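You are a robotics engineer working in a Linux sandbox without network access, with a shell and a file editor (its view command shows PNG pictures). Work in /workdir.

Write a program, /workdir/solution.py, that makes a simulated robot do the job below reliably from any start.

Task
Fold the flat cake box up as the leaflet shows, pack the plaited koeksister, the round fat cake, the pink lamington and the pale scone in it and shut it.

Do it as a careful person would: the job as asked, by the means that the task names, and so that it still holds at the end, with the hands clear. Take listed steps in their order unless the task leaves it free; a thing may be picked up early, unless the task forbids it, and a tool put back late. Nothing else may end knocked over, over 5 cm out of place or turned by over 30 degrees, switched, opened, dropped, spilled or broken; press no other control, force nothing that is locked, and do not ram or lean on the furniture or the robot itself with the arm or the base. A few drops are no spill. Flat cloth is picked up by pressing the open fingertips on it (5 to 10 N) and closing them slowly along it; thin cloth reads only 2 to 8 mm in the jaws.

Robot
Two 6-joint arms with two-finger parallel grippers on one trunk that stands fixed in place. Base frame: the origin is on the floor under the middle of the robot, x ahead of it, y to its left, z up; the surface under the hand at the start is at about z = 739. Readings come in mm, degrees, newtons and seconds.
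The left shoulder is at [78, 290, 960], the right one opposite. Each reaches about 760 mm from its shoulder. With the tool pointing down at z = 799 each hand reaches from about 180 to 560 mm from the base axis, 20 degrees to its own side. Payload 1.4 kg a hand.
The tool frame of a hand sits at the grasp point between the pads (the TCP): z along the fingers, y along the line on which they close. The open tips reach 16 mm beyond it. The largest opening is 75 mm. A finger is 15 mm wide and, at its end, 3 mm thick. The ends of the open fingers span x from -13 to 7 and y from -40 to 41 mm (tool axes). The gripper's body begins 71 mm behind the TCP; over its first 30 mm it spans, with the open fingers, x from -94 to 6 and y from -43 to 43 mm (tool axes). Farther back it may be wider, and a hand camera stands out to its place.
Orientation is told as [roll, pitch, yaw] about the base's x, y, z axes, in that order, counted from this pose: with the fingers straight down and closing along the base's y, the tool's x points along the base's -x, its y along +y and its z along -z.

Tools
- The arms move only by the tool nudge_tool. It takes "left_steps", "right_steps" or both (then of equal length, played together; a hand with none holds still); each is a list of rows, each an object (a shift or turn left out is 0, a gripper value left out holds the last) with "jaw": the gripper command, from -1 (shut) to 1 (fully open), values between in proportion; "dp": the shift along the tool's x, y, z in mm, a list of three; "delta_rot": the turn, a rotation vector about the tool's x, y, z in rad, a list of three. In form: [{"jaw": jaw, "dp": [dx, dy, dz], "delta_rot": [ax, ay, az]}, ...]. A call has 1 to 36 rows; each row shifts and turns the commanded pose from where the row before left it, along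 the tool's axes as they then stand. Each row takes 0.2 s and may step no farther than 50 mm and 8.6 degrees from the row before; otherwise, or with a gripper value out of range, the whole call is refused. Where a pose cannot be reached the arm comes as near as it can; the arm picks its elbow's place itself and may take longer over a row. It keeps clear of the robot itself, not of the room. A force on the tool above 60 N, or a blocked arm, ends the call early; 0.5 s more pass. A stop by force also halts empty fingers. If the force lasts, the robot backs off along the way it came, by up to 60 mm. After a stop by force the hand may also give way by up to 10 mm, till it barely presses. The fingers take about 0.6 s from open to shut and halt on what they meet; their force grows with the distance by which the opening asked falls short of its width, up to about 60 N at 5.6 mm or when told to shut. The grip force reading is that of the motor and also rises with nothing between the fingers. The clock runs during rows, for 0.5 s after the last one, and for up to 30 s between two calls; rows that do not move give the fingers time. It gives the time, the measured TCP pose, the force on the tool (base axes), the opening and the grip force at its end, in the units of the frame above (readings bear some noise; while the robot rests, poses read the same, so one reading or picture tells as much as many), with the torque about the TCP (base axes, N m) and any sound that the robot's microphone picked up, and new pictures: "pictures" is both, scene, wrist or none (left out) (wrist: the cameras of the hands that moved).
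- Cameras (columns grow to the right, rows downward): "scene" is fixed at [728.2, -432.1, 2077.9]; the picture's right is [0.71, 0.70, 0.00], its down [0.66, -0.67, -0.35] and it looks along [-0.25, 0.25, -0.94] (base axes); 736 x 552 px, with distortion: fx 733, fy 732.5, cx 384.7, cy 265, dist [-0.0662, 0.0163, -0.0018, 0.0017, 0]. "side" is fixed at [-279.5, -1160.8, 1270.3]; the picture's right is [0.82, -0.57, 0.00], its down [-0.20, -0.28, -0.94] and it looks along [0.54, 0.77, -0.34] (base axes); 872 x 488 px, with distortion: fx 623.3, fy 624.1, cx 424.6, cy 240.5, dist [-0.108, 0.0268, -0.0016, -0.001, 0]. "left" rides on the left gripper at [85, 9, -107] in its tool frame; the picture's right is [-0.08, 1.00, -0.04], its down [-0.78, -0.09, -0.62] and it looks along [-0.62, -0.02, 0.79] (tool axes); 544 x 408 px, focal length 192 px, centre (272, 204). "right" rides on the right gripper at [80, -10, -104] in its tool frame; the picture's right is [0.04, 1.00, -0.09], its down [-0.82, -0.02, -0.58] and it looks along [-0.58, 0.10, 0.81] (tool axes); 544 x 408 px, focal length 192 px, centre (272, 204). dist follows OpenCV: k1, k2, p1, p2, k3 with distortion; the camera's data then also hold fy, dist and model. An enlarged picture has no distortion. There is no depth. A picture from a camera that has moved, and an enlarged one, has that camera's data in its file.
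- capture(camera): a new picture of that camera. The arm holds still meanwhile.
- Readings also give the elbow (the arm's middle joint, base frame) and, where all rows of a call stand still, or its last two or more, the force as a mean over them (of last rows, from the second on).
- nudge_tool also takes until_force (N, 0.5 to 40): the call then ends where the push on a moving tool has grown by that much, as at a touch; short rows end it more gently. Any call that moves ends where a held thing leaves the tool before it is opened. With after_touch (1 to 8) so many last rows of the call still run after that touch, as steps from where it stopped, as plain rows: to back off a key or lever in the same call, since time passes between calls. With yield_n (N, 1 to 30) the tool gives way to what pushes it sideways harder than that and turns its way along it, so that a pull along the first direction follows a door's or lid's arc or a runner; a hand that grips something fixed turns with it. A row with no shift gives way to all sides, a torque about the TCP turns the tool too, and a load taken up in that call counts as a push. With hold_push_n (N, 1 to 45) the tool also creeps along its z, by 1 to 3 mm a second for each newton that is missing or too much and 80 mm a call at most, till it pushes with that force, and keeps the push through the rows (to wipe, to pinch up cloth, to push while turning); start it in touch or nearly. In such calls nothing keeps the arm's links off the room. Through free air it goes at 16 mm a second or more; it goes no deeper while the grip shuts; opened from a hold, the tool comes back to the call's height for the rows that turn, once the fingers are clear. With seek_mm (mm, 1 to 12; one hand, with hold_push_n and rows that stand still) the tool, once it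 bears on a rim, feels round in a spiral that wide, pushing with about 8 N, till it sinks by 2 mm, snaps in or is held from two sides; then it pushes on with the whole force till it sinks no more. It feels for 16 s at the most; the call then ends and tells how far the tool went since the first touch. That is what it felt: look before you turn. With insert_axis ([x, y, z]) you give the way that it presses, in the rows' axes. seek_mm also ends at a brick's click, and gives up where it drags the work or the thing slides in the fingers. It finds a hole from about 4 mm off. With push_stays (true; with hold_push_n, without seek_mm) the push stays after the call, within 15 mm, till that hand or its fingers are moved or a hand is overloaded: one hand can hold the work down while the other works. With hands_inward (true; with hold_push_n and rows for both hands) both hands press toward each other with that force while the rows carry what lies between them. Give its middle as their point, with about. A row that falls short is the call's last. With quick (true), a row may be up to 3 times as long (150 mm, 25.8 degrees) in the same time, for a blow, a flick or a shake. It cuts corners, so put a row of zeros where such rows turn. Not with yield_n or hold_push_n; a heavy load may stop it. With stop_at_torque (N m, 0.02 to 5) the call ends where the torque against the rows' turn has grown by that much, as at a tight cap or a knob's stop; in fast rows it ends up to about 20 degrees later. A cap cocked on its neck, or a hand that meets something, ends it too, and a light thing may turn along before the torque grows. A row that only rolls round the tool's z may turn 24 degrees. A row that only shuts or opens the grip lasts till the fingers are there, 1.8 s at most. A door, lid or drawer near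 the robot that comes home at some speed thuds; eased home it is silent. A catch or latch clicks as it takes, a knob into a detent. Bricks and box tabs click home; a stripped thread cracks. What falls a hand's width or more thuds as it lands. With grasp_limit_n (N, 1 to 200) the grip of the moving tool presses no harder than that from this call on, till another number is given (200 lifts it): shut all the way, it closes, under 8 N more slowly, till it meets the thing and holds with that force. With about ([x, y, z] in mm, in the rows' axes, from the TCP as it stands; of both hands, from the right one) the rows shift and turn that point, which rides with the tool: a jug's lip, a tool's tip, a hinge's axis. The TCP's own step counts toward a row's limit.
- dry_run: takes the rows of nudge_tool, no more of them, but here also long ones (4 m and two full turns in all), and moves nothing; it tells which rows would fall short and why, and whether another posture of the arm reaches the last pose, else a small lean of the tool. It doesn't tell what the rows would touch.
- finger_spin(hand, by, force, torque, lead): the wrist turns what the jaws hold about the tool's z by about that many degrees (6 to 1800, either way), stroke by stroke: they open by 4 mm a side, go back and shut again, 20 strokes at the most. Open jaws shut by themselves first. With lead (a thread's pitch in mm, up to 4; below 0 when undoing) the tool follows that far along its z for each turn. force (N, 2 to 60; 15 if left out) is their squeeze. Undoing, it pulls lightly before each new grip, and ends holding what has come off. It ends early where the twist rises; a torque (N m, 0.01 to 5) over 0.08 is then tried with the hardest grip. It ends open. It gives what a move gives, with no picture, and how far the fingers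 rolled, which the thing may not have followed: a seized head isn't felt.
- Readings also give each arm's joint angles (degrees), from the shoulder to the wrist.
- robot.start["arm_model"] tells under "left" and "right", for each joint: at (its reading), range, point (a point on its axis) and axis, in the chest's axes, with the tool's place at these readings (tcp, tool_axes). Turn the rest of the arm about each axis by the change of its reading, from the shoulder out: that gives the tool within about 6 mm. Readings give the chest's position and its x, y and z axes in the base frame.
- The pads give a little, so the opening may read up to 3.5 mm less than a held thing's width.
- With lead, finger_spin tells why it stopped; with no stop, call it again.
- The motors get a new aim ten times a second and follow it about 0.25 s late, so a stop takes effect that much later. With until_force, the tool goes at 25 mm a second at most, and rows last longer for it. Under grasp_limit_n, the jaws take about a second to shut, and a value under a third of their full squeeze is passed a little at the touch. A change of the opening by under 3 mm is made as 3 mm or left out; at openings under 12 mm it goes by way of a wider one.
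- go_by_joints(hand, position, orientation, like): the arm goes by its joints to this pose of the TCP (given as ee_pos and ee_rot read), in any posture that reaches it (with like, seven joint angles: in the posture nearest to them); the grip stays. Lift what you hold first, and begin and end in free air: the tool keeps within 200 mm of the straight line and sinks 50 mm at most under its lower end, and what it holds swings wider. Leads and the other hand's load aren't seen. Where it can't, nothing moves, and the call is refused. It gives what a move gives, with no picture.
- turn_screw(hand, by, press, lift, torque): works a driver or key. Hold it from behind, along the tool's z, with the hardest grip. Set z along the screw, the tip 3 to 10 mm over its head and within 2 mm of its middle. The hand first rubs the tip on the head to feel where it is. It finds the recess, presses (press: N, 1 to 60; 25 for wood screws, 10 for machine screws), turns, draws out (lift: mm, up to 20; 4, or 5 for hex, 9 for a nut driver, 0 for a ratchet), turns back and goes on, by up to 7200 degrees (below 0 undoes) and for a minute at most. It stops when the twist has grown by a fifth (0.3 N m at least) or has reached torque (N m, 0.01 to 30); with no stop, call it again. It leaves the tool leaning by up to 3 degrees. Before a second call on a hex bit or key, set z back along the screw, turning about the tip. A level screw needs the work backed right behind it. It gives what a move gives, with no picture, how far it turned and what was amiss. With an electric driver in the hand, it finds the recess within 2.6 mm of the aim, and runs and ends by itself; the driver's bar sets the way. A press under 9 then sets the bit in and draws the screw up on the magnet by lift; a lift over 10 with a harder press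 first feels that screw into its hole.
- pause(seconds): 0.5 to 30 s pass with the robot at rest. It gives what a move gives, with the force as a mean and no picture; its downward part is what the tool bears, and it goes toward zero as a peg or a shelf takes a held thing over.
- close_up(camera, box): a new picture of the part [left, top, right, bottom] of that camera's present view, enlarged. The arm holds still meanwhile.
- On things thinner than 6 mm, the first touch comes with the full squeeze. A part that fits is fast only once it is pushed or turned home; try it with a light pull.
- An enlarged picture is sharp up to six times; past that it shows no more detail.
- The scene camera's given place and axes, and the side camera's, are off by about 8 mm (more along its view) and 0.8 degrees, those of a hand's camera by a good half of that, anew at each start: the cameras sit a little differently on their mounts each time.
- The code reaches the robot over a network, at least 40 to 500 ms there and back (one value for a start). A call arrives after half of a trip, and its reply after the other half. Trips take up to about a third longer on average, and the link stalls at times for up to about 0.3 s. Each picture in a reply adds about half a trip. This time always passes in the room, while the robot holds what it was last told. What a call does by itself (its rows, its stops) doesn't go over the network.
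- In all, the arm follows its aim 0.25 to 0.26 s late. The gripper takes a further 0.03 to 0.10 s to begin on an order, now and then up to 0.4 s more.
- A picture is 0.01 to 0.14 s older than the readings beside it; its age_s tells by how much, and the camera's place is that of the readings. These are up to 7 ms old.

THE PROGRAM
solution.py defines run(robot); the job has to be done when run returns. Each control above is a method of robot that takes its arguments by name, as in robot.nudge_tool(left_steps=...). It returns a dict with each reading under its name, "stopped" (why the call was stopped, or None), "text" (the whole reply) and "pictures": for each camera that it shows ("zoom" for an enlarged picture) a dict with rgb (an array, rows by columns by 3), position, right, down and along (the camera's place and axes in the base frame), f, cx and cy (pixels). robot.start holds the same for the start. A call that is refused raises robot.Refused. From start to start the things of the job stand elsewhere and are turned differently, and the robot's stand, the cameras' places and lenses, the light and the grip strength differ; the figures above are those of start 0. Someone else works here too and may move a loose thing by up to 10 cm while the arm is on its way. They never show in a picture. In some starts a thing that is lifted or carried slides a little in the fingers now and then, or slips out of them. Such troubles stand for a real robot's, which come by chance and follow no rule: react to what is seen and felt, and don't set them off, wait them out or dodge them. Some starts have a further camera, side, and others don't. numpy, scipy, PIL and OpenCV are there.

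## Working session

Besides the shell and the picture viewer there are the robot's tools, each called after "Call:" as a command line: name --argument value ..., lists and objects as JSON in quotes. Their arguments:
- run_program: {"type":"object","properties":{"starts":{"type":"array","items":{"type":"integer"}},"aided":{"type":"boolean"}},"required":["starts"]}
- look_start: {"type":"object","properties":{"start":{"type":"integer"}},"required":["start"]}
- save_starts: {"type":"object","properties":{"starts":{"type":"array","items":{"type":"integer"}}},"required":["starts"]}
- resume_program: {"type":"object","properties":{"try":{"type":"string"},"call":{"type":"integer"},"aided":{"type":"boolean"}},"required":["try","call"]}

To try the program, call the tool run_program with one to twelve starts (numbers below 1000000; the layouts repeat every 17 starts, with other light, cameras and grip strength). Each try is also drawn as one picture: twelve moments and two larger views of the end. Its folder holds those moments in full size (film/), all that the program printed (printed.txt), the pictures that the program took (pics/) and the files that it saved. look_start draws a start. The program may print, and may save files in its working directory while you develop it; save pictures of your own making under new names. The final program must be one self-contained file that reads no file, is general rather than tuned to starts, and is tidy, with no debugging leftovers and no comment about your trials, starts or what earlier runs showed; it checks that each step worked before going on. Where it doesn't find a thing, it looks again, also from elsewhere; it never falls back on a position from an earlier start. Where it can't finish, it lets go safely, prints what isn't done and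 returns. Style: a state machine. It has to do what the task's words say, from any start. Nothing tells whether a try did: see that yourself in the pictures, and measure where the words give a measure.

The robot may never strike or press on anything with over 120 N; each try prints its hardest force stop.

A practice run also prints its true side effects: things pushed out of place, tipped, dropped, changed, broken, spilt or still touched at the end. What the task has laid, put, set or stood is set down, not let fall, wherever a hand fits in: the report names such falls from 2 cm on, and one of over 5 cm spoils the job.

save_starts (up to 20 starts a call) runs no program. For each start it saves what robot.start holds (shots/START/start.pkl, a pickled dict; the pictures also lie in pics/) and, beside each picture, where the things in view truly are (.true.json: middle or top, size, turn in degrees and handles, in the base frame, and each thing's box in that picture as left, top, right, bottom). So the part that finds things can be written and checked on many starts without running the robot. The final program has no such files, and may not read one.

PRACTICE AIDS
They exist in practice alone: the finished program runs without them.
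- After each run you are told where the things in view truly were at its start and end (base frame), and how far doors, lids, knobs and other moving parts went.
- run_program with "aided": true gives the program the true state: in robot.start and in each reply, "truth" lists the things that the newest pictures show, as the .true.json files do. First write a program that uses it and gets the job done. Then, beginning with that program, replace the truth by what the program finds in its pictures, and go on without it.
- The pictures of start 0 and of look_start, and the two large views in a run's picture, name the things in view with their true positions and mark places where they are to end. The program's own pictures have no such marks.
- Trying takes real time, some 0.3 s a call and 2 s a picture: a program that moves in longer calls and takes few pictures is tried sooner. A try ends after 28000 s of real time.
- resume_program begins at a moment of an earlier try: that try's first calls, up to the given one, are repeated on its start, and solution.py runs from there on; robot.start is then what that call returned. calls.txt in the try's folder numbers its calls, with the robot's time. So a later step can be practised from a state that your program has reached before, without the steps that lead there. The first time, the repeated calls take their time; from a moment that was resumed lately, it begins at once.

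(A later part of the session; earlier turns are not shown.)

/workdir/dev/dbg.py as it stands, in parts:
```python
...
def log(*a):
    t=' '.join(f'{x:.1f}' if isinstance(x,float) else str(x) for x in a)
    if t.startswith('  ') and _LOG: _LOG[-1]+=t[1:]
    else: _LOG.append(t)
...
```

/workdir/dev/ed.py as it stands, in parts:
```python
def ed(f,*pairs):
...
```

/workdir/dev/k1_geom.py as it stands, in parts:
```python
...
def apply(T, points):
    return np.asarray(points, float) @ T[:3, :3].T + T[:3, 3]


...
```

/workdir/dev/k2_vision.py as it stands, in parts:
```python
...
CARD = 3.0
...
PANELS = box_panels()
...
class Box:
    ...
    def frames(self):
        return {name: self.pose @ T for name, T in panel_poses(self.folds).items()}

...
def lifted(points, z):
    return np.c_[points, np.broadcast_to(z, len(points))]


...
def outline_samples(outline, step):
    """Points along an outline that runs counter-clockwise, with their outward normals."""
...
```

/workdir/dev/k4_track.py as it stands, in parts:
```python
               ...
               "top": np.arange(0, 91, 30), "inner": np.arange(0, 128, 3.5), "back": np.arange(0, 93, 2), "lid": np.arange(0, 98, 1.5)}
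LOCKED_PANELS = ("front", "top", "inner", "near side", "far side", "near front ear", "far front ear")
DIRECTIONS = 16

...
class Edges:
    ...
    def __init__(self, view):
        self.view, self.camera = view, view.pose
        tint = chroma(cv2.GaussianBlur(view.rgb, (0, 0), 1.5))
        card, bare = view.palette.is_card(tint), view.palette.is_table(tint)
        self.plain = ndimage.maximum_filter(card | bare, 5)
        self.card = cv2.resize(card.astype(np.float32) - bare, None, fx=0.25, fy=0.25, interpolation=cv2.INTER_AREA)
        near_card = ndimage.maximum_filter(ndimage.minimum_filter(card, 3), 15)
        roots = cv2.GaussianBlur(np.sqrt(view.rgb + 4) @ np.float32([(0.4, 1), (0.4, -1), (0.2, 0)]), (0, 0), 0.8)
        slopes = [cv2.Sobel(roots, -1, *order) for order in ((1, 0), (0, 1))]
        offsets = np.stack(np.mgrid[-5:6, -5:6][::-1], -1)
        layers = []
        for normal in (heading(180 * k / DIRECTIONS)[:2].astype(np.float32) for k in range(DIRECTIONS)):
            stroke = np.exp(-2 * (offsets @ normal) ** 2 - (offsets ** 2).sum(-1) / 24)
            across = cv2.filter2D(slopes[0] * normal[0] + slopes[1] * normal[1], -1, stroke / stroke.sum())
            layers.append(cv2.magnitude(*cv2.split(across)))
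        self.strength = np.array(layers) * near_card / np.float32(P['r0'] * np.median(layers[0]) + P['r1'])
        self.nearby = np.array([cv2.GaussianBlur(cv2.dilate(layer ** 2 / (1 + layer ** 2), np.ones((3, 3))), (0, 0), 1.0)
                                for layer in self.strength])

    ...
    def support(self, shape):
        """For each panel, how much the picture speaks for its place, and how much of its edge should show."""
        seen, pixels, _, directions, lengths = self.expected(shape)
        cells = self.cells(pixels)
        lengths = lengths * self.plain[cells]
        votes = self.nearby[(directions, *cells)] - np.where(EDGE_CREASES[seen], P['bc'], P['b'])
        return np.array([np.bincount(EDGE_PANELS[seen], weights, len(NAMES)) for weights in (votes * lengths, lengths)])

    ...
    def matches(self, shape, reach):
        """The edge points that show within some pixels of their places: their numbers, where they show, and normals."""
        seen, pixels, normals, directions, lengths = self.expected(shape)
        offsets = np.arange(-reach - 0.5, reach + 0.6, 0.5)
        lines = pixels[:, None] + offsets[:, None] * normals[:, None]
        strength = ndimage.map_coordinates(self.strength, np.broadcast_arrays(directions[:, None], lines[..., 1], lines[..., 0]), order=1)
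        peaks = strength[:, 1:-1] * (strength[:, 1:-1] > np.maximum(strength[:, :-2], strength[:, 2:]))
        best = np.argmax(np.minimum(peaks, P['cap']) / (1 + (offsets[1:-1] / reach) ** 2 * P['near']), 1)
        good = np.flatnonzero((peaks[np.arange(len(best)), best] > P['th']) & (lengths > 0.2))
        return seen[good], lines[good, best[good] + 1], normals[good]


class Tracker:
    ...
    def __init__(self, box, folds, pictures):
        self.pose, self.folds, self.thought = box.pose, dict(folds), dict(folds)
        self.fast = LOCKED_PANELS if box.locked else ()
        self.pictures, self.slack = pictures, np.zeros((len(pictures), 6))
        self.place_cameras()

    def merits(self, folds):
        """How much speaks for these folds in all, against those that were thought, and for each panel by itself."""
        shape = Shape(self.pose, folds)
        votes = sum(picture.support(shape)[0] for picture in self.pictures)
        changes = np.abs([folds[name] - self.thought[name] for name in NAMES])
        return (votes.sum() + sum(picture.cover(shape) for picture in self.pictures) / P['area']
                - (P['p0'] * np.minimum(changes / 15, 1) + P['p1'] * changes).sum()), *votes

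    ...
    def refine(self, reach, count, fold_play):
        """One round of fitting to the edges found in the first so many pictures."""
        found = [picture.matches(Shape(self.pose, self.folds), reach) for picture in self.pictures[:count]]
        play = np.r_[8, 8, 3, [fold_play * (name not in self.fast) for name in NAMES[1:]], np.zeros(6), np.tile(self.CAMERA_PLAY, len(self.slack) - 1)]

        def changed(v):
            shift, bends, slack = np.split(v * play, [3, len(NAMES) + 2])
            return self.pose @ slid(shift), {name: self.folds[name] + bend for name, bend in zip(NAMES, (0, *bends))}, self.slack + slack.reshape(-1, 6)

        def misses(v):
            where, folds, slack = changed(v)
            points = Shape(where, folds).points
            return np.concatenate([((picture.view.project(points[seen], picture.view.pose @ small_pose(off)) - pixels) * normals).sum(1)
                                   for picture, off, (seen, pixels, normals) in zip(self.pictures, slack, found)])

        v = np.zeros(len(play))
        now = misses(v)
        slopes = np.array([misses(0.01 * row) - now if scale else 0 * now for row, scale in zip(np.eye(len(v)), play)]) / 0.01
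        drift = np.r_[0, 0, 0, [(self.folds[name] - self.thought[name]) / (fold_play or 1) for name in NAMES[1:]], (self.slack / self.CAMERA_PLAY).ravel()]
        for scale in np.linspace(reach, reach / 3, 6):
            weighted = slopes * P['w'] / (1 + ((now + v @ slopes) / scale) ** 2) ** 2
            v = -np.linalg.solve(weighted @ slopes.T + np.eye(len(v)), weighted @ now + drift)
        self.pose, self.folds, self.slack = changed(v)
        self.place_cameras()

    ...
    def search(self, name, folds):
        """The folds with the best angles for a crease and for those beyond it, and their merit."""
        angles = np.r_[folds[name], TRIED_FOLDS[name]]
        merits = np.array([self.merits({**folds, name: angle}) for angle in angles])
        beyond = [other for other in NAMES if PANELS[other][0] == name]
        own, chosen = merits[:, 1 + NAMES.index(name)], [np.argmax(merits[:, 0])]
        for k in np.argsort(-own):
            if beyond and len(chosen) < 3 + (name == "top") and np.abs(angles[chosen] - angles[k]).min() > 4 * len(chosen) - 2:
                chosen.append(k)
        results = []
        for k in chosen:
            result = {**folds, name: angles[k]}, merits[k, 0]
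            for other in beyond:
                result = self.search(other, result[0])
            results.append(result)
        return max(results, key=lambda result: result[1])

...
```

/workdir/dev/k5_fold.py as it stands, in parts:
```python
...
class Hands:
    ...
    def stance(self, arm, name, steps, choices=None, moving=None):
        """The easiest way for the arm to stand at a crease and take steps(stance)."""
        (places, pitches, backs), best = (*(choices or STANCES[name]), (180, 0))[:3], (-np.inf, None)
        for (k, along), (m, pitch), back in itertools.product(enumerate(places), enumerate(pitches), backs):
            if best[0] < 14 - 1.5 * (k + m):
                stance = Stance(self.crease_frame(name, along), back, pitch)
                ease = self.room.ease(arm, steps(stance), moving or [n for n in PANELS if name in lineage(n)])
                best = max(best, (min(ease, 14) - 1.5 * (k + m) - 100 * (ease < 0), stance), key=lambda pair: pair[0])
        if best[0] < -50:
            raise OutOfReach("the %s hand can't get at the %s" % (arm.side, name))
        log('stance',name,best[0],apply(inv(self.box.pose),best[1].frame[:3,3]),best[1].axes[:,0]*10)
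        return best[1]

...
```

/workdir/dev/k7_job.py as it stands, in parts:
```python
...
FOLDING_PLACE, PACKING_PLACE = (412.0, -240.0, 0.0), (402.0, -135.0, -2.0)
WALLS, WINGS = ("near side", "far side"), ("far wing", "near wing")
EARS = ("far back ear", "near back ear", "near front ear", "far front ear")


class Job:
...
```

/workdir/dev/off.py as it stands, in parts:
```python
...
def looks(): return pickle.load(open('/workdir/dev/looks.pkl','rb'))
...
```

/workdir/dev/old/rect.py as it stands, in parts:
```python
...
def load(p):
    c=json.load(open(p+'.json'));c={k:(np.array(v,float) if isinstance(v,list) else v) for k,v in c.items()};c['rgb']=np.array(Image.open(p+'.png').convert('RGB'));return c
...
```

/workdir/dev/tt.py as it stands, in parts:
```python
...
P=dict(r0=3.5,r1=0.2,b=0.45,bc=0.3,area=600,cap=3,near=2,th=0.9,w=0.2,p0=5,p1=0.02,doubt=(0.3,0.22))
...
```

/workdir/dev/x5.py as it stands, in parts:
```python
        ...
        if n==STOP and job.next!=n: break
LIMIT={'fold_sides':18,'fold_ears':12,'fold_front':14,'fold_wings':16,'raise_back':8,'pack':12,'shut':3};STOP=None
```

```bash
cd /workdir && cat dev/k6_cakes.py; cat dev/dbg.py; cat dev/mk.sh dev/ed.py dev/fake.py; cat /tmp/tt.out
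```

```text
# ---------------------------------------------------------------- the cakes

# A cake's frame lies under its middle, with x along its length.
Cake = namedtuple("Cake", "kind pose size")
CAKE_SIZES = {"round cake": (51.0, 51.0, 27.5), "lamington": (44.0, 44.0, 27.0), "koeksister": (86.0, 30.0, 21.0)}
CAKE_SEATS = (("round cake", (36, -36)), ("round cake", (-36, -36)), ("lamington", (47, 26)), ("koeksister", (-26, 24)))
PAD = np.array([-4.0, 0.0, 8.0])
SOFT_GRIP = 1.5


def cake_shape(kind):
    """Points on the surface of a cake of unit size."""
    around = np.array([heading(angle)[:2] for angle in range(0, 360, 15)])
    squareness, rings = {"round cake": (2, ((0, 0.85), (0.3, 1), (0.6, 0.95), (0.85, 0.7), (1, 0.3))),
                         "lamington": (9, ((0, 1), (0.9, 1), (1, 0.9))),
                         "koeksister": (2.6, ((0, 0.7), (0.5, 1), (1, 0.7)))}[kind]
    around = around / np.linalg.norm(around, squareness, axis=1, keepdims=True) / 2
    return np.concatenate([lifted(around * width, z) for z, width in rings])


def redness(rgb, palette, light):
    """From 0 to 1, by how much each pixel is redder than card would be; all the cakes are."""
    excess = rgb[..., 0] + 6 - (rgb[..., 1] + 6) * np.exp(palette.card[0])
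    return np.clip((excess / light - 0.02) / 0.12, 0, 1).astype(np.float32)


def find_cakes(view, kinds, floor, low, high, blocks):
    """Those of the cakes that show between two corners of the table, beside the blocks."""
    plan, eye = Plan(view, floor + 14, low, high, 1.5), view.pose[:3, 3]
    free = plan.shown.astype(np.uint8)
    for block in blocks:
        corners = cast(apply(block.pose, list(itertools.product((-1, 1), repeat=3)) * (block.half + 1)), eye, floor + 14)
        cv2.fillPoly(free, [cv2.convexHull(((corners - plan.points[0, 0]) / plan.cell)[:, 1::-1].round().astype(np.int32))], 0)
    red = redness(plan.rgb, view.palette, np.median(plan.rgb[plan.shown, 1]))
    pink = plan.tint[..., 1] > view.palette.card[1] + 0.15

    def match(kind):
        outline = cv2.convexHull((cake_shape(kind) * CAKE_SIZES[kind])[:, :2].astype(np.float32))[:, 0]
        shown = red * (pink == (kind == "lamington"))
        where, score = plan.match(shown * free, (1 - shown) * free, [outline], range(0, 180, 180 if kind == "round cake" else 5), (30, 7))
        return score, kind, where, outline

    cakes, kinds = [], list(kinds)
    while kinds:
        score, kind, where, outline = max(map(match, set(kinds)), key=lambda found: found[0])
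        log('  ',kind[0],where[:2,3].round().astype(int),score*10)
        if score < 0.35:
            break
        kinds.remove(kind)
        free[within(1.1 * outline, apply(inv(where), plan.points.reshape(-1, 3))).reshape(free.shape)] = 0
        where[:3, 3] = *cast(where[None, :3, 3], eye, floor + CAKE_SIZES[kind][2] / 2)[0, :2], floor
        cakes.append(Cake(kind, where, np.array(CAKE_SIZES[kind])))
    return cakes


def cake_shift(view, cake):
    """How far from its supposed place a cake shows, or None where it doesn't show close by."""
    red = redness(cv2.GaussianBlur(view.rgb, (0, 0), 1.0), view.palette, np.median(view.rgb[..., 1]))
    surface = apply(cake.pose, cake_shape(cake.kind) * cake.size)
    rim = surface[cv2.convexHull(view.project(surface).astype(np.float32), returnPoints=False).ravel()]
    rim = np.concatenate([np.linspace(a, b, int(np.linalg.norm(a - b) / 3) + 1, False) for a, b in zip(rim, np.roll(rim, 1, 0))])

    def contrast(shift):
        inner, outer = (view.project(rim.mean(0) + shift + np.multiply.outer(scales, rim - rim.mean(0)))
                        for scales in ((0.6, 0.8, 0.92), (1.08, 1.2)))
        return view.sample(inner, red).mean() - view.sample(outer, red).mean()

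    best = max((np.array([x, y, 0.0]) for x, y in itertools.product(range(-16, 17, 2), repeat=2)), key=contrast)
    log('  shift',best,contrast(best)*10)
    return best if contrast(best) > 0.25 and np.linalg.norm(best) < 13 else None


def cake_block(cake):
    return Block(shifted(cake.pose, cake.size[2] / 2 * Z), cake.size * ((0.44, 0.44, 0.5) if cake.kind == "round cake" else 0.5))


class Packer:
    """The moves that pack cakes."""

    def __init__(self, rig, room):
        self.rig, self.room = rig, room

    def worth(self, arm, steps, without=()):
        """How well the arm can take these steps, its fingers keeping clear of cakes and walls too; below 0 it can't."""
        ease = self.room.ease(arm, steps, without)
        if ease < 0:
            return -np.inf
        fingers = hand_balls(steps[0].opening, arm.mount)[:2 * len(FINGER_BALLS)]
        room = block_gap(np.c_[apply(steps[0].pose, fingers[:, :3]), fingers[:, 3]], self.room.blocks(("tray", "bottom", *without)))
        return 10 + min(ease, 10) + 2 * min(room, 5)

    @staticmethod
    def aloft(arm, hold):
        """Where the arm lifts a cake to from a hold, high enough to pass over the box's walls."""
        return Step(shifted(hold.pose, 70 * Z + 12 * unit((ARM_FOOT[arm.side] - hold.pose[:3, 3]) * (1, 1, 0))))

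    def holds(self, arm, cake, spare):
        """For each pitch and roll of the hand, the worth of its best hold on a cake, and that hold."""
        along, home = bearing(cake.pose[:, 0]), bearing(ARM_FOOT[arm.side] - cake.pose[:3, 3])
        backs = {"round cake": home + np.arange(-60, 61, 20), "lamington": along + np.arange(0, 360, 90),
                 "koeksister": along + np.array([0, 180])}[cake.kind]
        best = {}
        for pitch, roll, back in itertools.product((5, 15, 25, 34), (-22, -11, 0, 11, 22), backs):
            opening = min(FULL_OPENING, cake.size[1] + spare + abs(roll) / 4)
            T = placed(attitude(back, pitch, roll), cake.pose[:3, 3] + 0.45 * cake.size[2] * Z, PAD)
            step = above(Step(T, opening), max(0, cake.pose[2, 3] + 3 - apply(T, tip_corners(opening))[:, 2].min()))
            worth = self.worth(arm, [step, above(step, 50), self.aloft(arm, step)]) - abs(roll) / 4 - abs(pitch - 20) / 10
            if worth > best.get((pitch, roll), (0, None))[0]:
                best[pitch, roll] = (worth, step)
        return best

    def plan(self, arm, cake, seat):
        """The holds in which the arm takes a cake and sets it down on a seat, or None."""
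        surface = apply(seat, cake_shape(cake.kind) * cake.size)
        if block_gap(np.c_[surface, np.zeros(len(surface))], list(self.room.fixtures.values())) < -5:
            return None
        takes = self.holds(arm, cake, 20)
        puts = self.holds(arm, cake._replace(pose=seat), 9) if takes else {}
        pairs = [(takes[a][0] + puts[b][0] - tilt / 2, takes[a][1], above(puts[b][1], cake.size[0] / 3 * sind(tilt)))
                 for a, b in itertools.product(takes, puts) for tilt in [np.hypot(*np.subtract(a, b))] if tilt < 23]
        log('plan',cake.kind,len(takes),len(puts),max([p[0] for p in pairs],default=0.0))
        return max(pairs, key=lambda pair: pair[0])[1:] if pairs else None

    def carry(self, arm, cake, take, put):
        """Look at a cake again from just above it, take it softly, and set it down."""
        self.room.go(arm, above(take, 45), rest=1, grasp_limit_n=FULL_GRIP)
        shift = cake_shift(self.rig.look(arm.side), cake)
        if shift is None:
            raise Trouble("the %s isn't where it was" % cake.kind)
        take = Step(shifted(take.pose, shift / 2), take.opening)
        self.rig.move(arm, [above(take, 25), take], 12)
        while arm.grip < SOFT_GRIP and arm.opening > 0.7 * cake.size[1]:
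            self.rig.move(arm, [], opening=arm.opening - 3.1, rest=2)
        try:
            self.check_grip(arm, cake)
            self.rig.move(arm, [above(take, 20)], 8, arm.opening)
            self.rig.move(arm, [above(take, 50), self.aloft(arm, take)], 15, arm.opening)
            self.check_grip(arm, cake)
            self.room.go(arm, self.aloft(arm, put), 24)
        except Trouble:
            if arm.grip > SOFT_GRIP / 3 and gap(arm.pose, take.pose)[0] < 85:
                self.set_down(arm, take)
            raise
        self.check_grip(arm, cake)
        self.set_down(arm, put)

    @staticmethod
    def check_grip(arm, cake):
        if arm.grip < SOFT_GRIP / 3:
            raise Trouble("the %s isn't in the fingers" % cake.kind)

    def set_down(self, arm, hold):
        self.rig.move(arm, [above(hold, 50), above(hold, 12), hold], 10, arm.opening)
        self.rig.move(arm, [hold] * 4 + [above(hold, 50), self.aloft(arm, hold)], 12, min(FULL_OPENING, arm.width + 13))

    def shift_tray(self, arm, to):
        """Take the tray by its rim and slide it to a pose."""
        tray = self.room.fixtures["tray"]
        ways = []
        for point, normal in zip(*outline_samples(rectangle(2 * tray.half[:2] - 12), 38)):
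            for back, pitch, roll in itertools.product((90, -90), (0, 15, 30), (-20, -10, 0, 10, 20)):
                T = placed(attitude(bearing(normal) + back, pitch, roll), (*point, TRAY_FLOOR + pitch / 12))
                way = [Step(blend(tray.pose, to, s) @ T, 24) for s in (0, 0.5, 1)]
                lever = cross(apply(tray.pose, T[:3, 3]) - tray.pose[:3, 3], unit(to[:3, 3] - tray.pose[:3, 3]))[2]
                ways.append((self.worth(arm, way[::2] + [above(step, 45) for step in way[::2]]) - abs(lever) / 12 - (abs(roll) + pitch) / 8, way))
        worth, way = max(ways, key=lambda pair: pair[0])
        log('tray',worth,way[0].pose[:3,3],way[0].pose[:3,2]*10)
        if worth < -10:
            raise Trouble("the %s hand can't get at the tray" % arm.side)
        self.room.go(arm, above(way[0], 45), grasp_limit_n=FULL_GRIP)
        self.rig.move(arm, [way[0], way[0]._replace(force=-1.5 * Z)], 12)
        self.rig.move(arm, [], opening=0, rest=5, grasp_limit_n=20)
        self.rig.move(arm, way[1:], 8, 0, rest=2)
        self.rig.move(arm, [Step(arm.pose)], opening=0)
        self.rig.move(arm, [Step(arm.pose)] * 3 + [above(Step(arm.pose), 45)], 12, 24)
        self.room.fixtures["tray"] = tray._replace(pose=to)

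import pickle as _pk, io as _io, base64 as _b64, zlib as _zl, time as _tm
np.set_printoptions(suppress=True, linewidth=200, precision=1)
_LOG=[];_REC=[];_TRUTH={};_MARKS={};_N=[0];_CAMS={};_STATE=None
def log(*a):
    t=' '.join(f'{x:.1f}' if isinstance(x,float) else str(x) for x in a)
    if t.startswith('  ') and _LOG: _LOG[-1]+=t[1:]
    else: _LOG.append(t)
def flush():
    open('log.txt','w').write('\n'.join(_LOG)+'\n');_pk.dump(_REC,open('rec.pkl','wb'));_pk.dump(_MARKS,open('marks.pkl','wb'))
_SHORT={'front wall':'front','wall top':'top','inner wall':'inner','back wall':'back','lid':'lid','lid flap':'flap','right side':'near side','left side':'far side','right front ear':'near front ear','left front ear':'far front ear','right back ear':'near back ear','left back ear':'far back ear','right lid wing':'near wing','left lid wing':'far wing'}
_AB={'near side':'nS','far side':'fS','near front ear':'nFE','far front ear':'fFE','near back ear':'nBE','far back ear':'fBE','front':'F','top':'T','inner':'I','back':'B','lid':'L','near wing':'nW','far wing':'fW','flap':'Fl'}
_call0=Rig.call
def true_box():
    b=_TRUTH['flat cake box'];return pose(turn(Z,b['yaw']-180),np.array(b['centre'])-[0,0,1.5])
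def true_folds():
    f={v:_TRUTH['flat cake box '+k]['now'] for k,v in _SHORT.items() if 'flat cake box '+k in _TRUTH}
    if 'lid' in f and _TRUTH['flat cake box lid'].get('n',0)>_TRUTH.get('flat cake box back wall',{}).get('n',-1):
        p=apply(inv(true_box()),_TRUTH['flat cake box lid']['centre']);a=f['lid']
        f['back']=round(np.degrees(np.arctan2(p[2]-1.5,-81.5-p[1])-np.arctan2(76*sind(a),51.2+76*cosd(a))),1)
    return f
_SHOWN={}
def _call(self,tool,**kw):
    r=_call0(self,tool,**kw);_N[0]+=1
    tr={t['name']:dict(t,n=_N[0]) for t in (r.get('truth') or [])};_TRUTH.update(tr)
    _REC.append(dict(n=_N[0],t=r.get('t'),tool=tool,kw={k:v for k,v in kw.items() if 'steps' not in k},truth=dict(_TRUTH),fresh=list(tr),text=r['text'],arms={s:dict(q=a.q,aim=a.aim,lead=a.lead,pose=a.pose,mount=a.mount,force=a.force,width=a.width,errors=a.errors) for s,a in self.arms.items()}))
    if tool not in('capture','close_up'):
        s=f"#{_N[0]} t{r['t']:.0f}"
        B=getattr(globals().get('job'),'W',np.eye(4))@true_box() if 'flat cake box' in _TRUTH else job.box.pose if getattr(globals().get('job'),'box',None) else np.eye(4)
        for h,a in self.arms.items():
            if h+'_steps' not in kw and a.grip>2 and a.width>3: s+=f" ({h[0]} w{a.width:.0f} g{a.grip:.0f})"
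            if h+'_steps' in kw or kw.get('hand')==h: s+=f" {h[0]}{apply(inv(B)@a.pose,TIP).round().astype(int)} F{(a.force@B[:3,:3]).round().astype(int)} w{a.width:.0f}"+(f" g{a.grip:.0f}" if a.grip>1 else '')
        if 'flat cake box' in tr:
            b=tr['flat cake box'];u=f" |{b['centre'][0]:.0f},{b['centre'][1]:.0f} y{wrap(b['yaw']-180):.0f}"+(f" TILT{b['tilt']}" if b.get('tilt') else '')
            if _SHOWN.get('box')!=u: s+=u;_SHOWN['box']=u
        for k,v in true_folds().items():
            if abs(v-_SHOWN.get(k,0))>0.9: s+=f" {_AB[k]}{v:.0f}";_SHOWN[k]=v
        if r['stopped']: s+=' STOP:'+str(r['stopped'])[:60]
        for l in r['text'].split('\n'):
            if 'sound' in l or 'heard' in l or 'short' in l: s+=' !'+l[:80]
        log(' '.join(s.split()).replace('[ ','['))
    return r
Rig.call=_call
def mark(label):
    class P(_pk.Pickler):
        def persistent_id(s,o):
            if o is job.rig.robot: return ('robot',)
            if o is job.rig.reply: return ('reply',)
            if isinstance(o,type) and o.__module__==__name__: return ('class',o.__name__)
            if isinstance(o,np.ndarray) and o.ndim==3 and o.size>100000: return ('zeros',o.shape)
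    f=_io.BytesIO();P(f).dump((job,_TRUTH,_CAMS,_N[0]));_MARKS[label]=(_N[0],_b64.b64encode(_zl.compress(f.getvalue())).decode());log('==',label,_N[0],'cpu',_tm.process_time());flush()
def restore(robot):
    global job
    class U(_pk.Unpickler):
        def persistent_load(s,p): return robot if p[0]=='robot' else robot.start if p[0]=='reply' else globals()[p[1]] if p[0]=='class' else np.zeros(p[1],np.float32)
    job,t,c,_N[0]=U(_io.BytesIO(_zl.decompress(_b64.b64decode(_STATE)))).load();_TRUTH.update(t);_CAMS.update(c)
    for a in job.rig.arms.values():
        if 'left_ee_pos' in robot.start: a.note(robot.start)
def snap(cam='side',at=(0,0,30),size=420):
    v=_CAMS[cam];p=apply(true_box() if _TRUTH else job.box.pose,at);c=v.project(p);h=size/2*v.focal[0]/np.linalg.norm(p-v.pose[:3,3]);S=np.array(v.rgb.shape[1::-1]);d=h*S/S[0]
    c=np.clip(c,d,S-d);return job.rig.look(cam,np.r_[c-d,c+d])
def run(robot):
    import traceback
    try:
        if _STATE: restore(robot)
        else: _CAMS.update({k:View(v) for k,v in robot.start['pictures'].items()})
        _TRUTH.update({t['name']:t for t in (robot.start.get('truth') or [])})
        main(robot)
    except Exception: log(traceback.format_exc());print(traceback.format_exc()[-300:])
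    finally:
        try: mark('end')
        finally: flush()
#!/bin/bash
# dev/mk.sh exp.py : build solution.py from library + debug hooks + experiment (defines main(robot))
cd /workdir; cat dev/k[0-9]*_*.py dev/dbg.py "$@" > solution.py; python3 -m py_compile solution.py
def ed(f,*pairs):
    import glob
    p=glob.glob(f'/workdir/dev/{f}*.py')[0];s=open(p).read()
    for a,b in zip(pairs[::2],pairs[1::2]):
        if isinstance(a,tuple): i=s.index(a[0]);a=s[i:s.index(a[1],i+1) if a[1] else len(s)]
        assert s.count(a)==1,(s.count(a),a)
        s=s.replace(a,b)
    open(p,'w').write(s)
"""Offline smoke test: runs solution.py against a robot that tracks perfectly and touches nothing."""
import runpy,pickle,sys,numpy as np,glob,json,os,copy
from scipy.spatial.transform import Rotation as Ro
s=int(sys.argv[1]) if len(sys.argv)>1 else 4
class Robot:
    class Refused(Exception): pass
    lim=200
    def __init__(r):
        r.start=pickle.load(open(f'/workdir/shots/{s}/start.pkl','rb'));r.start['truth']=[t for f in glob.glob(f'/workdir/shots/{s}/pics/*.true.json') for t in json.load(open(f))['things']]
        r.s=dict(r.start);r.s.update(text='',stopped=None)
    def nudge_tool(r,**k):
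        D=np.diag([-1.,1,-1]);r.s=dict(r.s);r.lim=k.get('grasp_limit_n',r.lim)
        for h in('left','right'):
            for row in k.get(h+'_steps',[]):
                assert np.linalg.norm(row['dp'])<=50*(3 if k.get('quick') else 1) and np.degrees(np.linalg.norm(row['delta_rot']))<=8.6*(3 if k.get('quick') else 1),row
                R=Ro.from_euler('xyz',r.s[h+'_ee_rot'],degrees=True).as_matrix()@D
                r.s[h+'_ee_pos']=r.s[h+'_ee_pos']+R@row['dp'];r.s[h+'_ee_rot']=Ro.from_matrix(R@Ro.from_rotvec(row['delta_rot']).as_matrix()@D).as_euler('xyz',degrees=True)
                r.s[h+'_width']=(row['jaw']+1)*37.5 or 50*(r.lim==10);r.s['t']+=.2
        r.s['t']+=.7;return r.s
    def pause(r,seconds): r.s['t']+=seconds;return r.s
    def capture(r,camera): return r.s
    def close_up(r,camera,box): return dict(r.s,pictures={'zoom':r.s['pictures'][camera]})
os.makedirs('/tmp/fake',exist_ok=True);os.chdir('/tmp/fake')
g={'__name__':'sol'};exec(compile(open('/workdir/solution.py').read(),'/workdir/solution.py','exec'),g);rb=Robot()
if g.get('_STATE'):
    st=rb.start;rb.start={};g['restore'](rb)
    for h,a in g['job'].rig.arms.items():
        rb.s[h+'_ee_pos']=a.command[:3,3];rb.s[h+'_ee_rot']=Ro.from_matrix(a.command[:3,:3]@np.diag([-1.,1,-1])).as_euler('xyz',degrees=True)
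    rb.s['truth']=list(g['_TRUTH'].values());rb.start=rb.s
g['run'](rb)
```

```bash
cd /workdir && for i in $(seq 55); do if pgrep -f tt.py >/dev/null; then sleep 10; else break; fi; done; cat /tmp/tt.out; python3 -c "
import pickle;print(len(pickle.load(open('dev/looks.pkl','rb'))))"
```

```text
397
```

```bash
cd /workdir && python3 - <<'E'
exec(open('dev/ed.py').read())
ed('k4_t',"np.float32(P['r0'] * np.median(layers[0]) + P['r1'])","np.float32(3.5 * np.median(layers[0]) + 0.2)","P['bc'], P['b']","0.3, 0.45","P['cap']","3","(1 + (offsets[1:-1] / reach) ** 2 * P['near'])","(1 + 2 * (offsets[1:-1] / reach) ** 2)","P['th']","0.9","P['area']","600","P['p0']","5","P['p1']","0.02","slopes * P['w']","0.2 * slopes")
E
grep -n "P\['" dev/k*.py; for i in $(seq 50); do if pgrep -f tt.py >/dev/null; then sleep 10; else break; fi; done; cat /tmp/tt.out; ps aux | grep tt.py
```

```text
30 048_start9 q0.51 [1.5 2.1 0.6] T:85>52(8) I:95>52(93)
34 048_start9 q0.52 [2.  2.5 0.7] T:85>52(8) I:95>51(93)
44 052_start9 q0.53 [-0.2  0.   0.3] F:90>52(86)
48 053_start9 q0.52 [-0.6 -0.1  0.3] F:50>51(86)
90 057_start0 q0.45 [-0.3 -0.1 -0.4] nW:0>35(0)
98 057_start0 q0.46 [ 0.3  0.  -0.7] T:15>-1(25) I:28>34(7) nW:0>37(0)
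99 057_start0 q0.45 [ 0.1  0.1 -0.5] nW:0>36(0)
100 057_start0 q0.46 [ 0.   0.6 -0.5] T:20>20(65) I:38>62(14)
146 057_start12 q0.53 [0.7 0.3 0.6] T:1>25(0) I:78>52(74)
188 057_start5 q0.51 [0.2 1.1 0.6] T:11>33(12)
212 057_start8 q0.47 [ 0.6 -0.5  0.2] T:12>34(12)
213 057_start8 q0.48 [ 0.5 -0.9  0.2] T:12>36(12)
234 058_start0 q0.47 [ 0.6 -0.1 -0.7] nW:0>37(0)
237 058_start0 q0.46 [-0.2 -0.1 -0.7] nW:0>36(0)
267 058_start1 q0.51 [-1.5  0.   0.2] nFE:-43>-43(11)
299 058_start1 q0.53 [-1.1 -0.9 -0.3] Fl:57>66(57)
358 058_start5 q0.51 [ 0.4 -0.2  0.6] nS:0>14(0)
359 058_start5 q0.47 [-0.  -0.5  0.6] nS:0>14(0)
393 058_start5 q0.51 [-0.1 -0.5  0.7] fW:97>88(97)
394 058_start5 q0.48 [-0.8  0.2  0.1] Fl:60>42(19)
395 058_start5 q0.50 [-1.1  0.7 -0.1] fW:97>87(97)
bad 21 of 397 t 7.6 max 12.7 q [0.43 0.46 0.51] pose [-0.11  0.07  0.18] [1.02 1.03 0.74]
nS 0.0/0.8 fS 0.0/1.0 nFE 0.1/1.1 fFE 0.0/1.1 nBE 0.9/1.4 fBE 0.6/1.2 F -0.1/1.4 T 0.0/11.6 I 0.0/11.0 B -0.0/0.9 L -0.7/1.8 nW 1.5/2.4 fW 0.9/2.6 Fl 0.0/2.4
agent    11856  0.0  0.0   4320  2640 ?        S    05:29   0:00 grep tt.py
```

```bash
cd /workdir && cat dev/tv.py dev/off.py
```

```text
exec(open('/workdir/dev/off.py').read())
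S=looks();R={r['i']:r for r in pickle.load(open('/tmp/tt.pkl','rb'))};ims=[]
for i in map(int,sys.argv[2:]):
    L=S[i];r=R[i];V=views_of(L);print(i,fstr(L['prior'][1]),'|',fstr(L['true'][1]),(inv(L['prior'][0])@L['true'][0])[:2,3])
    for v,s in zip(V,r['slack']):
        v.pose=v.pose@small_pose(s);ims.append(overlay(v,box_of((r['pose'],r['folds']))))
    ims+=[ims[-1]*0]*(3-len(V))
montage(ims,3,int(sys.argv[1]))
import glob,json,pickle,time,sys,os
for _f in sorted(glob.glob('/workdir/dev/k[0-9]*_*.py')): exec(compile(open(_f).read(),_f,'exec'))
from PIL import Image
np.set_printoptions(suppress=True,linewidth=170,precision=2)
def loadpic(p):
    c=json.load(open(p+'.json'));c['rgb']=np.array(Image.open(p+'.png').convert('RGB'));return c
def truth(s):
    T={}
    for f in glob.glob(f'/workdir/shots/{s}/pics/*.true.json'):
        for t in json.load(open(f))['things']: T[t['name']]=t
    return T
def start(s): return pickle.load(open(f'/workdir/shots/{s}/start.pkl','rb'))
def montage(ims,n,w,out='/workdir/pics/m.png',g=0.75):
    ims=[cv2.resize(np.clip(i,0,255).astype(np.uint8),(w,int(w*i.shape[0]/i.shape[1])),interpolation=cv2.INTER_AREA) for i in ims]
    h=max(i.shape[0] for i in ims);W=np.zeros((h*((len(ims)+n-1)//n),n*w,3),np.uint8)
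    for k,i in enumerate(ims): W[(k//n)*h:(k//n)*h+i.shape[0],(k%n)*w:(k%n+1)*w]=i
    Image.fromarray((255*(W/255)**g).astype(np.uint8)).save(out)
def rundir(d):
    d=str(d).replace(':','_start');return sorted(glob.glob(f'/workdir/runs/{d}*'))[0]
def loadrun(d):
    """records of a run; those with a picture get 'pic' (path) """
    d=rundir(d)
    R=pickle.load(open(d+'/rec.pkl','rb'));fs=sorted(f[:-4] for f in glob.glob(d+'/pics/*.png'))
    rs=[r for r in R if r['tool'] in('capture','close_up')]
    for r,f in zip(rs[::-1],fs[::-1]): r['pic']=f
    return R
def tbox(b): return pose(turn(Z,b['yaw']-180),np.array(b['centre'])-[0,0,1.5])
def loadstate(run,label):
    """job at a mark of a run (classes from the current library)"""
    import io,base64,zlib
    d=rundir(run);n,s=pickle.load(open(d+'/marks.pkl','rb'))[label]
    class J: pass
    class U(pickle.Unpickler):
        def persistent_load(s,p): return None if p[0] in('robot','reply') else globals().get(p[1],J) if p[0]=='class' else np.zeros(p[1],np.float32)
    return U(io.BytesIO(zlib.decompress(base64.b64decode(s)))).load()[0]
def log(*a): pass
def why(room,arm,step,without=()):
    aim,m=arm.joints(step);o=room.rig.other(arm);nb=o.balls(o.q,o.width);b=arm.balls(aim,step.opening or 0);body=b[2*len(FINGER_BALLS):]
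    bl=room.blocks(without)
    return f"q{aim.round().astype(int)} m{m:.0f} plat{arm.body_gap(b):.0f} oth{ball_gap(b,nb):.0f} blk{block_gap(body,bl):.0f} tab{(body[:,2]-body[:,3]).min()-room.box.pose[2,3]:.0f}"
def looks(): return pickle.load(open('/workdir/dev/looks.pkl','rb'))
def views_of(L):
    out=[]
    for p,(T,c,t) in zip(L['pics'],L['views']):
        v=View(loadpic(p),Palette(c,t));v.pose=T;out.append(v)
    return out
def box_of(pf,z=None):
    b=Box(pf[0].copy());b.folds.update(pf[1])
    if z is not None: b.pose[2,3]=z
    return b
def overlay(v,b,col=(255,255,0),im=None):
    im=np.ascontiguousarray(v.rgb.copy()) if im is None else im
    for n,T in b.frames().items():
        cv2.polylines(im,[(v.project(apply(T,lifted(PANELS[n][3],CARD/2)))*16).round().astype(np.int32)],True,col,1,cv2.LINE_8,4)
    return im
AB={'near side':'nS','far side':'fS','near front ear':'nFE','far front ear':'fFE','near back ear':'nBE','far back ear':'fBE','front':'F','top':'T','inner':'I','back':'B','lid':'L','near wing':'nW','far wing':'fW','flap':'Fl'}
def fstr(f): return ' '.join(f'{AB[k]}{f[k]:.0f}' for k in AB if abs(f.get(k,0))>.9)
```

```bash
cd /workdir && python3 dev/tv.py 600 234 358 394
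```

```text
234 nS92 fS91 nFE93 fFE90 nBE93 fBE90 F24 I75 | nS92 fS92 nFE93 fFE90 nBE93 fBE90 F15 T2 I75 [ 0.03 -1.  ]
358 fS46 | fS37 [-11.04  -0.35]
394 nS91 fS89 nFE90 fFE90 nBE91 fBE90 F90 T83 I96 B90 L65 nW101 fW97 Fl60 | nS91 fS89 nFE90 fFE90 nBE90 fBE89 F90 T82 I97 B49 L44 nW100 fW97 Fl19 [7.57 8.41]
```

View /workdir/pics/m.png

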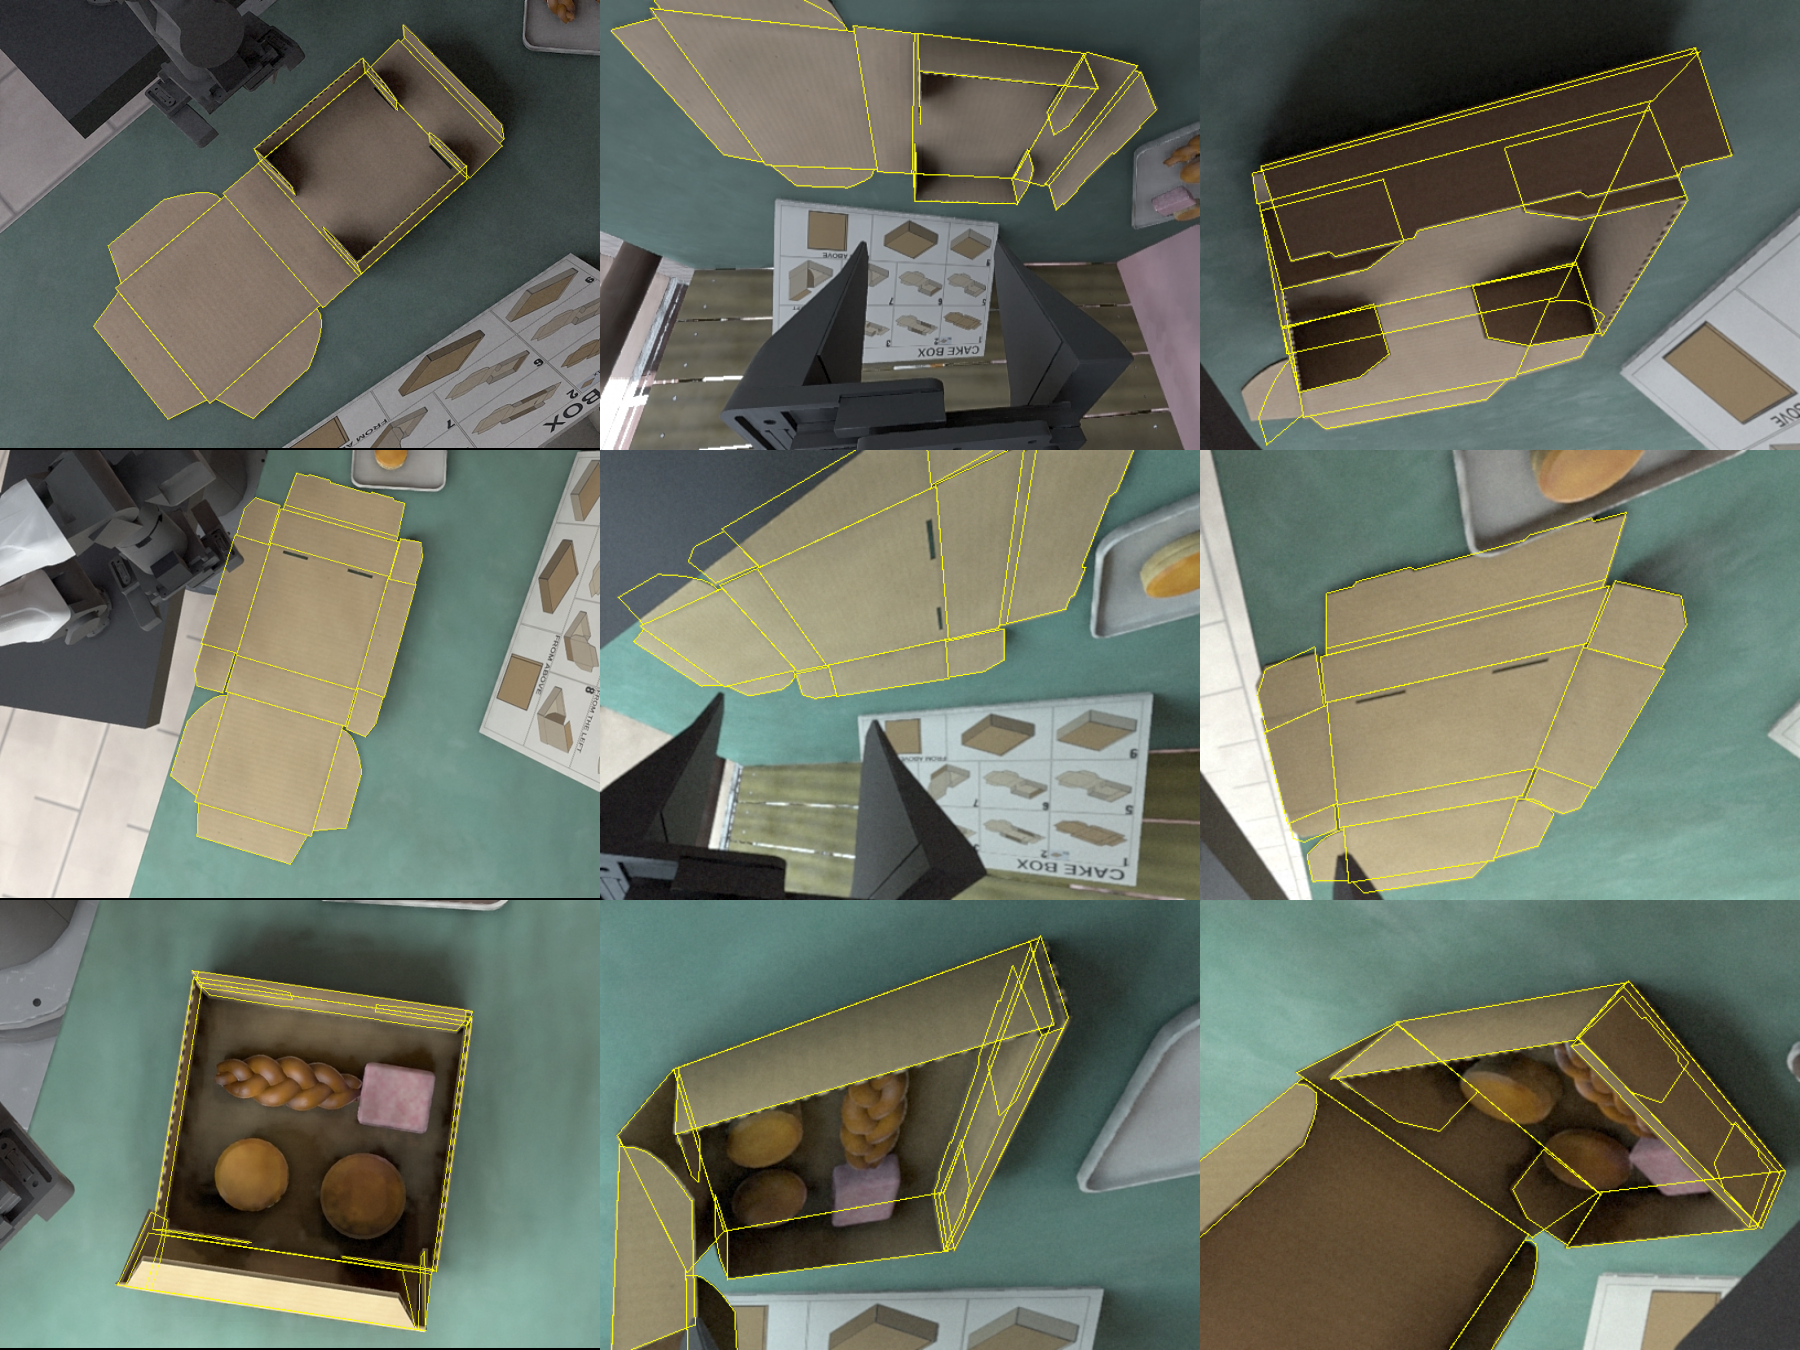

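```bash
cd /workdir && sed -n 1,140p dev/k2_vision.py
```

```text
# ---------------------------------------------------------------- the box

# Box frame: origin on the table under the middle of the bottom, y toward the front wall, x along that wall.
CARD = 3.0
SIDE_X, WALL_Y, EAR_Y, HEIGHT = 86.5, 81.5, 78.3, 51.0
LID_X, LID_Y, FLAP_Y = 82.3, -132.7, -284.6


def box_panels():
    """Each panel's parent, hinge point, hinge axis and outline in the flat blank."""
    def both(half):
        return half + [(-x, y) for x, y in reversed(half)]

    panels = {
        "bottom": (None, (0, 0), X, both([(SIDE_X, -WALL_Y), (SIDE_X, WALL_Y)])),
        "front": ("bottom", (0, WALL_Y), X, both([(87.5, WALL_Y), (87.5, 132.5)])),
        "top": ("front", (0, 132.5), X, both([(83.5, 132.5), (83.5, 139.3)])),
        "inner": ("top", (0, 139.3), X, both([(83.5, 139.3), (80.3, 188), (64.3, 188), (62.5, 190.8), (31.5, 190.8),
                                              (29.6, 188)])),
        "back": ("bottom", (0, -WALL_Y), -X, both([(86.2, LID_Y), (86.2, -WALL_Y)])),
        "lid": ("back", (0, LID_Y), -X, both([(LID_X, FLAP_Y), (LID_X, LID_Y)])),
        "flap": ("lid", (0, FLAP_Y), -X, both([(65.5, -326.5), (77, FLAP_Y)])),
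    }
    halves = {
        "side": ("bottom", (SIDE_X, 0), -Y, [(SIDE_X, -EAR_Y), (137.2, -EAR_Y), (137.2, EAR_Y), (SIDE_X, EAR_Y)]),
        "front ear": ("side", (0, EAR_Y), X, [(89, EAR_Y), (135.1, EAR_Y), (135.1, 118.2), (125, 137.8), (89, 137.8)]),
        "back ear": ("side", (0, -EAR_Y), -X, [(89.3, -135.7), (125, -135.7), (135.1, -115.7), (135.1, -EAR_Y),
                                               (89.3, -EAR_Y)]),
        "wing": ("lid", (LID_X, 0), -Y, [(LID_X, -277.2), (124.5, -261), (124.5, -185), (116, -168.6), (107.6, -155.4),
                                         (99, -145.2), (90.4, -139.7), (LID_X, -138)]),
    }
    for name, (parent, point, axis, outline) in halves.items():
        for sign, tag in ((1, "far "), (-1, "near ")):
            panels[tag + name] = (tag + parent if parent == "side" else parent, (sign * point[0], point[1]),
                                  axis * (1, sign, 1), [(sign * x, y) for x, y in outline][::sign])
    return {name: (parent, np.array([*point, CARD / 2]), axis, np.array(outline, float))
            for name, (parent, point, axis, outline) in panels.items()}


PANELS = box_panels()
SLOTS = [np.array([(a, 72.8), (a, 77.2), (a + 36, 77.2), (a + 36, 72.8)]) for a in (29.3, -65.3)]


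def lineage(name):
    """The panel, and those by which it hangs on the bottom."""
    return [name, *lineage(PANELS[name][0])] if PANELS[name][0] else []


def panel_poses(folds):
    """Where each panel of the flat blank goes in the box frame, for creases folded by these angles."""
    poses = {}
    for name, (parent, point, axis, _) in PANELS.items():
        poses[name] = poses[parent] if parent else np.eye(4)
        if folds.get(name):
            poses[name] = poses[name] @ about(point, axis, folds[name])
    return poses


class Box:
    """Where the box lies and how far each crease is folded."""

    def __init__(self, where):
        self.pose = where
        self.folds, self.locked = dict.fromkeys(PANELS, 0.0), False

    def frames(self):
        return {name: self.pose @ T for name, T in panel_poses(self.folds).items()}

    def points(self, margin=0.0):
        """Points along the panels' edges, spread out level by a margin."""
        points = np.concatenate([apply(T, lifted(outline_samples(PANELS[name][3], 30)[0], CARD)) for name, T in self.frames().items()])
        return points + margin * unit((points - points.mean(0)) * (1, 1, 0))

    def blocks(self):
        blocks = {}
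        for name, frame in self.frames().items():
            low, high = PANELS[name][3].min(0), PANELS[name][3].max(0)
            blocks[name] = Block(frame @ pose(p=(*(low + high) / 2, CARD / 2)), np.r_[high - low, CARD] / 2)
        return blocks


def lifted(points, z):
    return np.c_[points, np.broadcast_to(z, len(points))]


def cast(points, eye, z):
    """Where points fall on the level z, as seen from the eye."""
    return eye + (points - eye) * (z - eye[2]) / (points - eye)[:, 2:]


def outline_samples(outline, step):
    """Points along an outline that runs counter-clockwise, with their outward normals."""
    points, normals = [], []
    for a, b in zip(outline, np.roll(outline, -1, 0)):
        count = int(np.linalg.norm(b - a) / step)
        for s in (np.arange(count) + 0.5) / max(count, 1):
            points.append(a + s * (b - a))
            normals.append(unit([b[1] - a[1], a[0] - b[0]]))
    return np.array(points), np.array(normals)


def within(outline, points):
    a, b = outline[:, None], np.roll(outline, -1, 0)[:, None]
    spans = (a[..., 1] > points[:, 1]) != (b[..., 1] > points[:, 1])
    x = a[..., 0] + (points[:, 1] - a[..., 1]) * (b[..., 0] - a[..., 0]) / (b[..., 1] - a[..., 1] + 1e-12)
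    return (spans & (points[:, 0] < x)).sum(0) % 2 == 1


def blank_rim(step=4.0):
    """Points on the outer edge of the flat blank, with their outward normals."""
    points, normals = map(np.concatenate, zip(*(outline_samples(panel[3], step) for panel in PANELS.values())))
    free = np.ones(len(points), bool)
    for panel, out in itertools.product(PANELS.values(), (1.0, 4.0, 8.0)):
        free &= ~within(panel[3], points + out * normals)
    return points[free], normals[free]


RIM, RIM_NORMALS = blank_rim()


# ---------------------------------------------------------------- pictures

EDGE_BIAS = 0.25


class View:
    """A picture with its camera model; pose takes camera axes (right, down, along) to the room."""

    def __init__(self, picture, palette=None):
        self.rgb, self.palette = np.asarray(picture["rgb"], np.float32), palette
        self.focal = np.array([picture["f"], picture.get("fy", picture["f"])], float)
        self.centre = np.array([picture["cx"], picture["cy"]], float) - 0.5
        self.distortion = np.array(picture.get("dist", np.zeros(5)), float)
        axes = Rotation.from_matrix(np.array([picture[k] for k in ("right", "down", "along")]).T).as_matrix()
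        self.pose = pose(axes, picture["position"])

    def project(self, points, camera=None):
        p = apply(inv(self.pose if camera is None else camera), points)
        depth = np.maximum(p[..., 2], 1.0)
```

```bash
cd /workdir && python3 - <<'E'
exec(open('dev/ed.py').read())
ed('k2','''        self.folds, self.locked = dict.fromkeys(PANELS, 0.0), False
''','''        self.folds, self.touched, self.locked = dict.fromkeys(PANELS, 0.0), [], False

    def fast(self):
        """The panels whose folds can't have changed."""
        return [name for name in (*WALLS, *WINGS, "flap") if name not in self.touched] + list(LOCKED_PANELS if self.locked else ())
''','''        """Points along the panels' edges, spread out level by a margin."""
        points = np.concatenate([apply(T, lifted(outline_samples(PANELS[name][3], 30)[0], CARD)) for name, T in self.frames().items()])
''','''        """Points along the panels' edges, closer on the one last touched, and spread out level by a margin."""
        points = np.concatenate([apply(T, lifted(outline_samples(PANELS[name][3], 5 if name in self.touched[-1:] else 30)[0], CARD))
                                 for name, T in self.frames().items()])
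''','''SLOTS = [''','''WALLS, WINGS = ("near side", "far side"), ("far wing", "near wing")
EARS = ("far back ear", "near back ear", "near front ear", "far front ear")
LOCKED_PANELS = ("front", "top", "inner", *WALLS, *EARS[2:])
SLOTS = [''')
ed('k7','''WALLS, WINGS = ("near side", "far side"), ("far wing", "near wing")
EARS = ("far back ear", "near back ear", "near front ear", "far front ear")
''','')
ed('k4_t','''LOCKED_PANELS = ("front", "top", "inner", "near side", "far side", "near front ear", "far front ear")
''','','LOCKED_PANELS if box.locked else ()','box.fast()','''if PANELS[other][0] == name]''','''if PANELS[other][0] == name and other not in self.fast]''')
ed('k5','''        log('stance',''','''        self.box.touched.append(name)
        log('stance',''')
E
grep -n "points(" dev/k*.py | grep -v "def "
```

```text
dev/k4_scene.py:77:        self.rim = apply(inv(box.pose), box.points())
dev/k7_job.py:31:        self.stand_aside(self.box.points())
dev/k7_job.py:32:        view = self.rig.look("scene", self.box.points(110))
dev/k7_job.py:44:            self.stand_aside(self.box.points(margin - 40), arms)
dev/k7_job.py:45:            views = [self.rig.look(name, self.box.points(margin)) for name in ("scene", *(arm.side for arm in arms))]
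dev/k7_job.py:46:            before, found = self.box.points(), track(self.box, views)
dev/k7_job.py:47:            if found and margin == 40 and np.abs(self.box.points() - before).max() < 50:
dev/k7_job.py:92:        view = self.rig.look("scene", self.box.points(45))
```

```bash
cd /workdir && sed -i "s/STOP=None/STOP='look_over'/" dev/x5.py && dev/mk.sh dev/x5.py && sed -i "s/    def pause(r,seconds)/    def go_by_joints(r,**k): return r.s\n    def pause(r,seconds)/" dev/fake.py && timeout 300 python3 dev/fake.py 4; cat /tmp/fake/log.txt | tail
```

```text
#1 t0 l[-146 418 272] F[-1 0 0] w75 |428,-132 y1
#2 t0 r[-156 98 195] F[0 0 0] w75
#3 t2 r[-202 -164 279] F[0 0 0] w75
#4 t5 l[-138 351 280] F[-1 0 0] w75 rim 344 350
tray 8.0 leaf 8.7
W [ 13.  -14.1   7.7] 0.5
== look_over 6 cpu 1.1
== end 6 cpu 1.1
```

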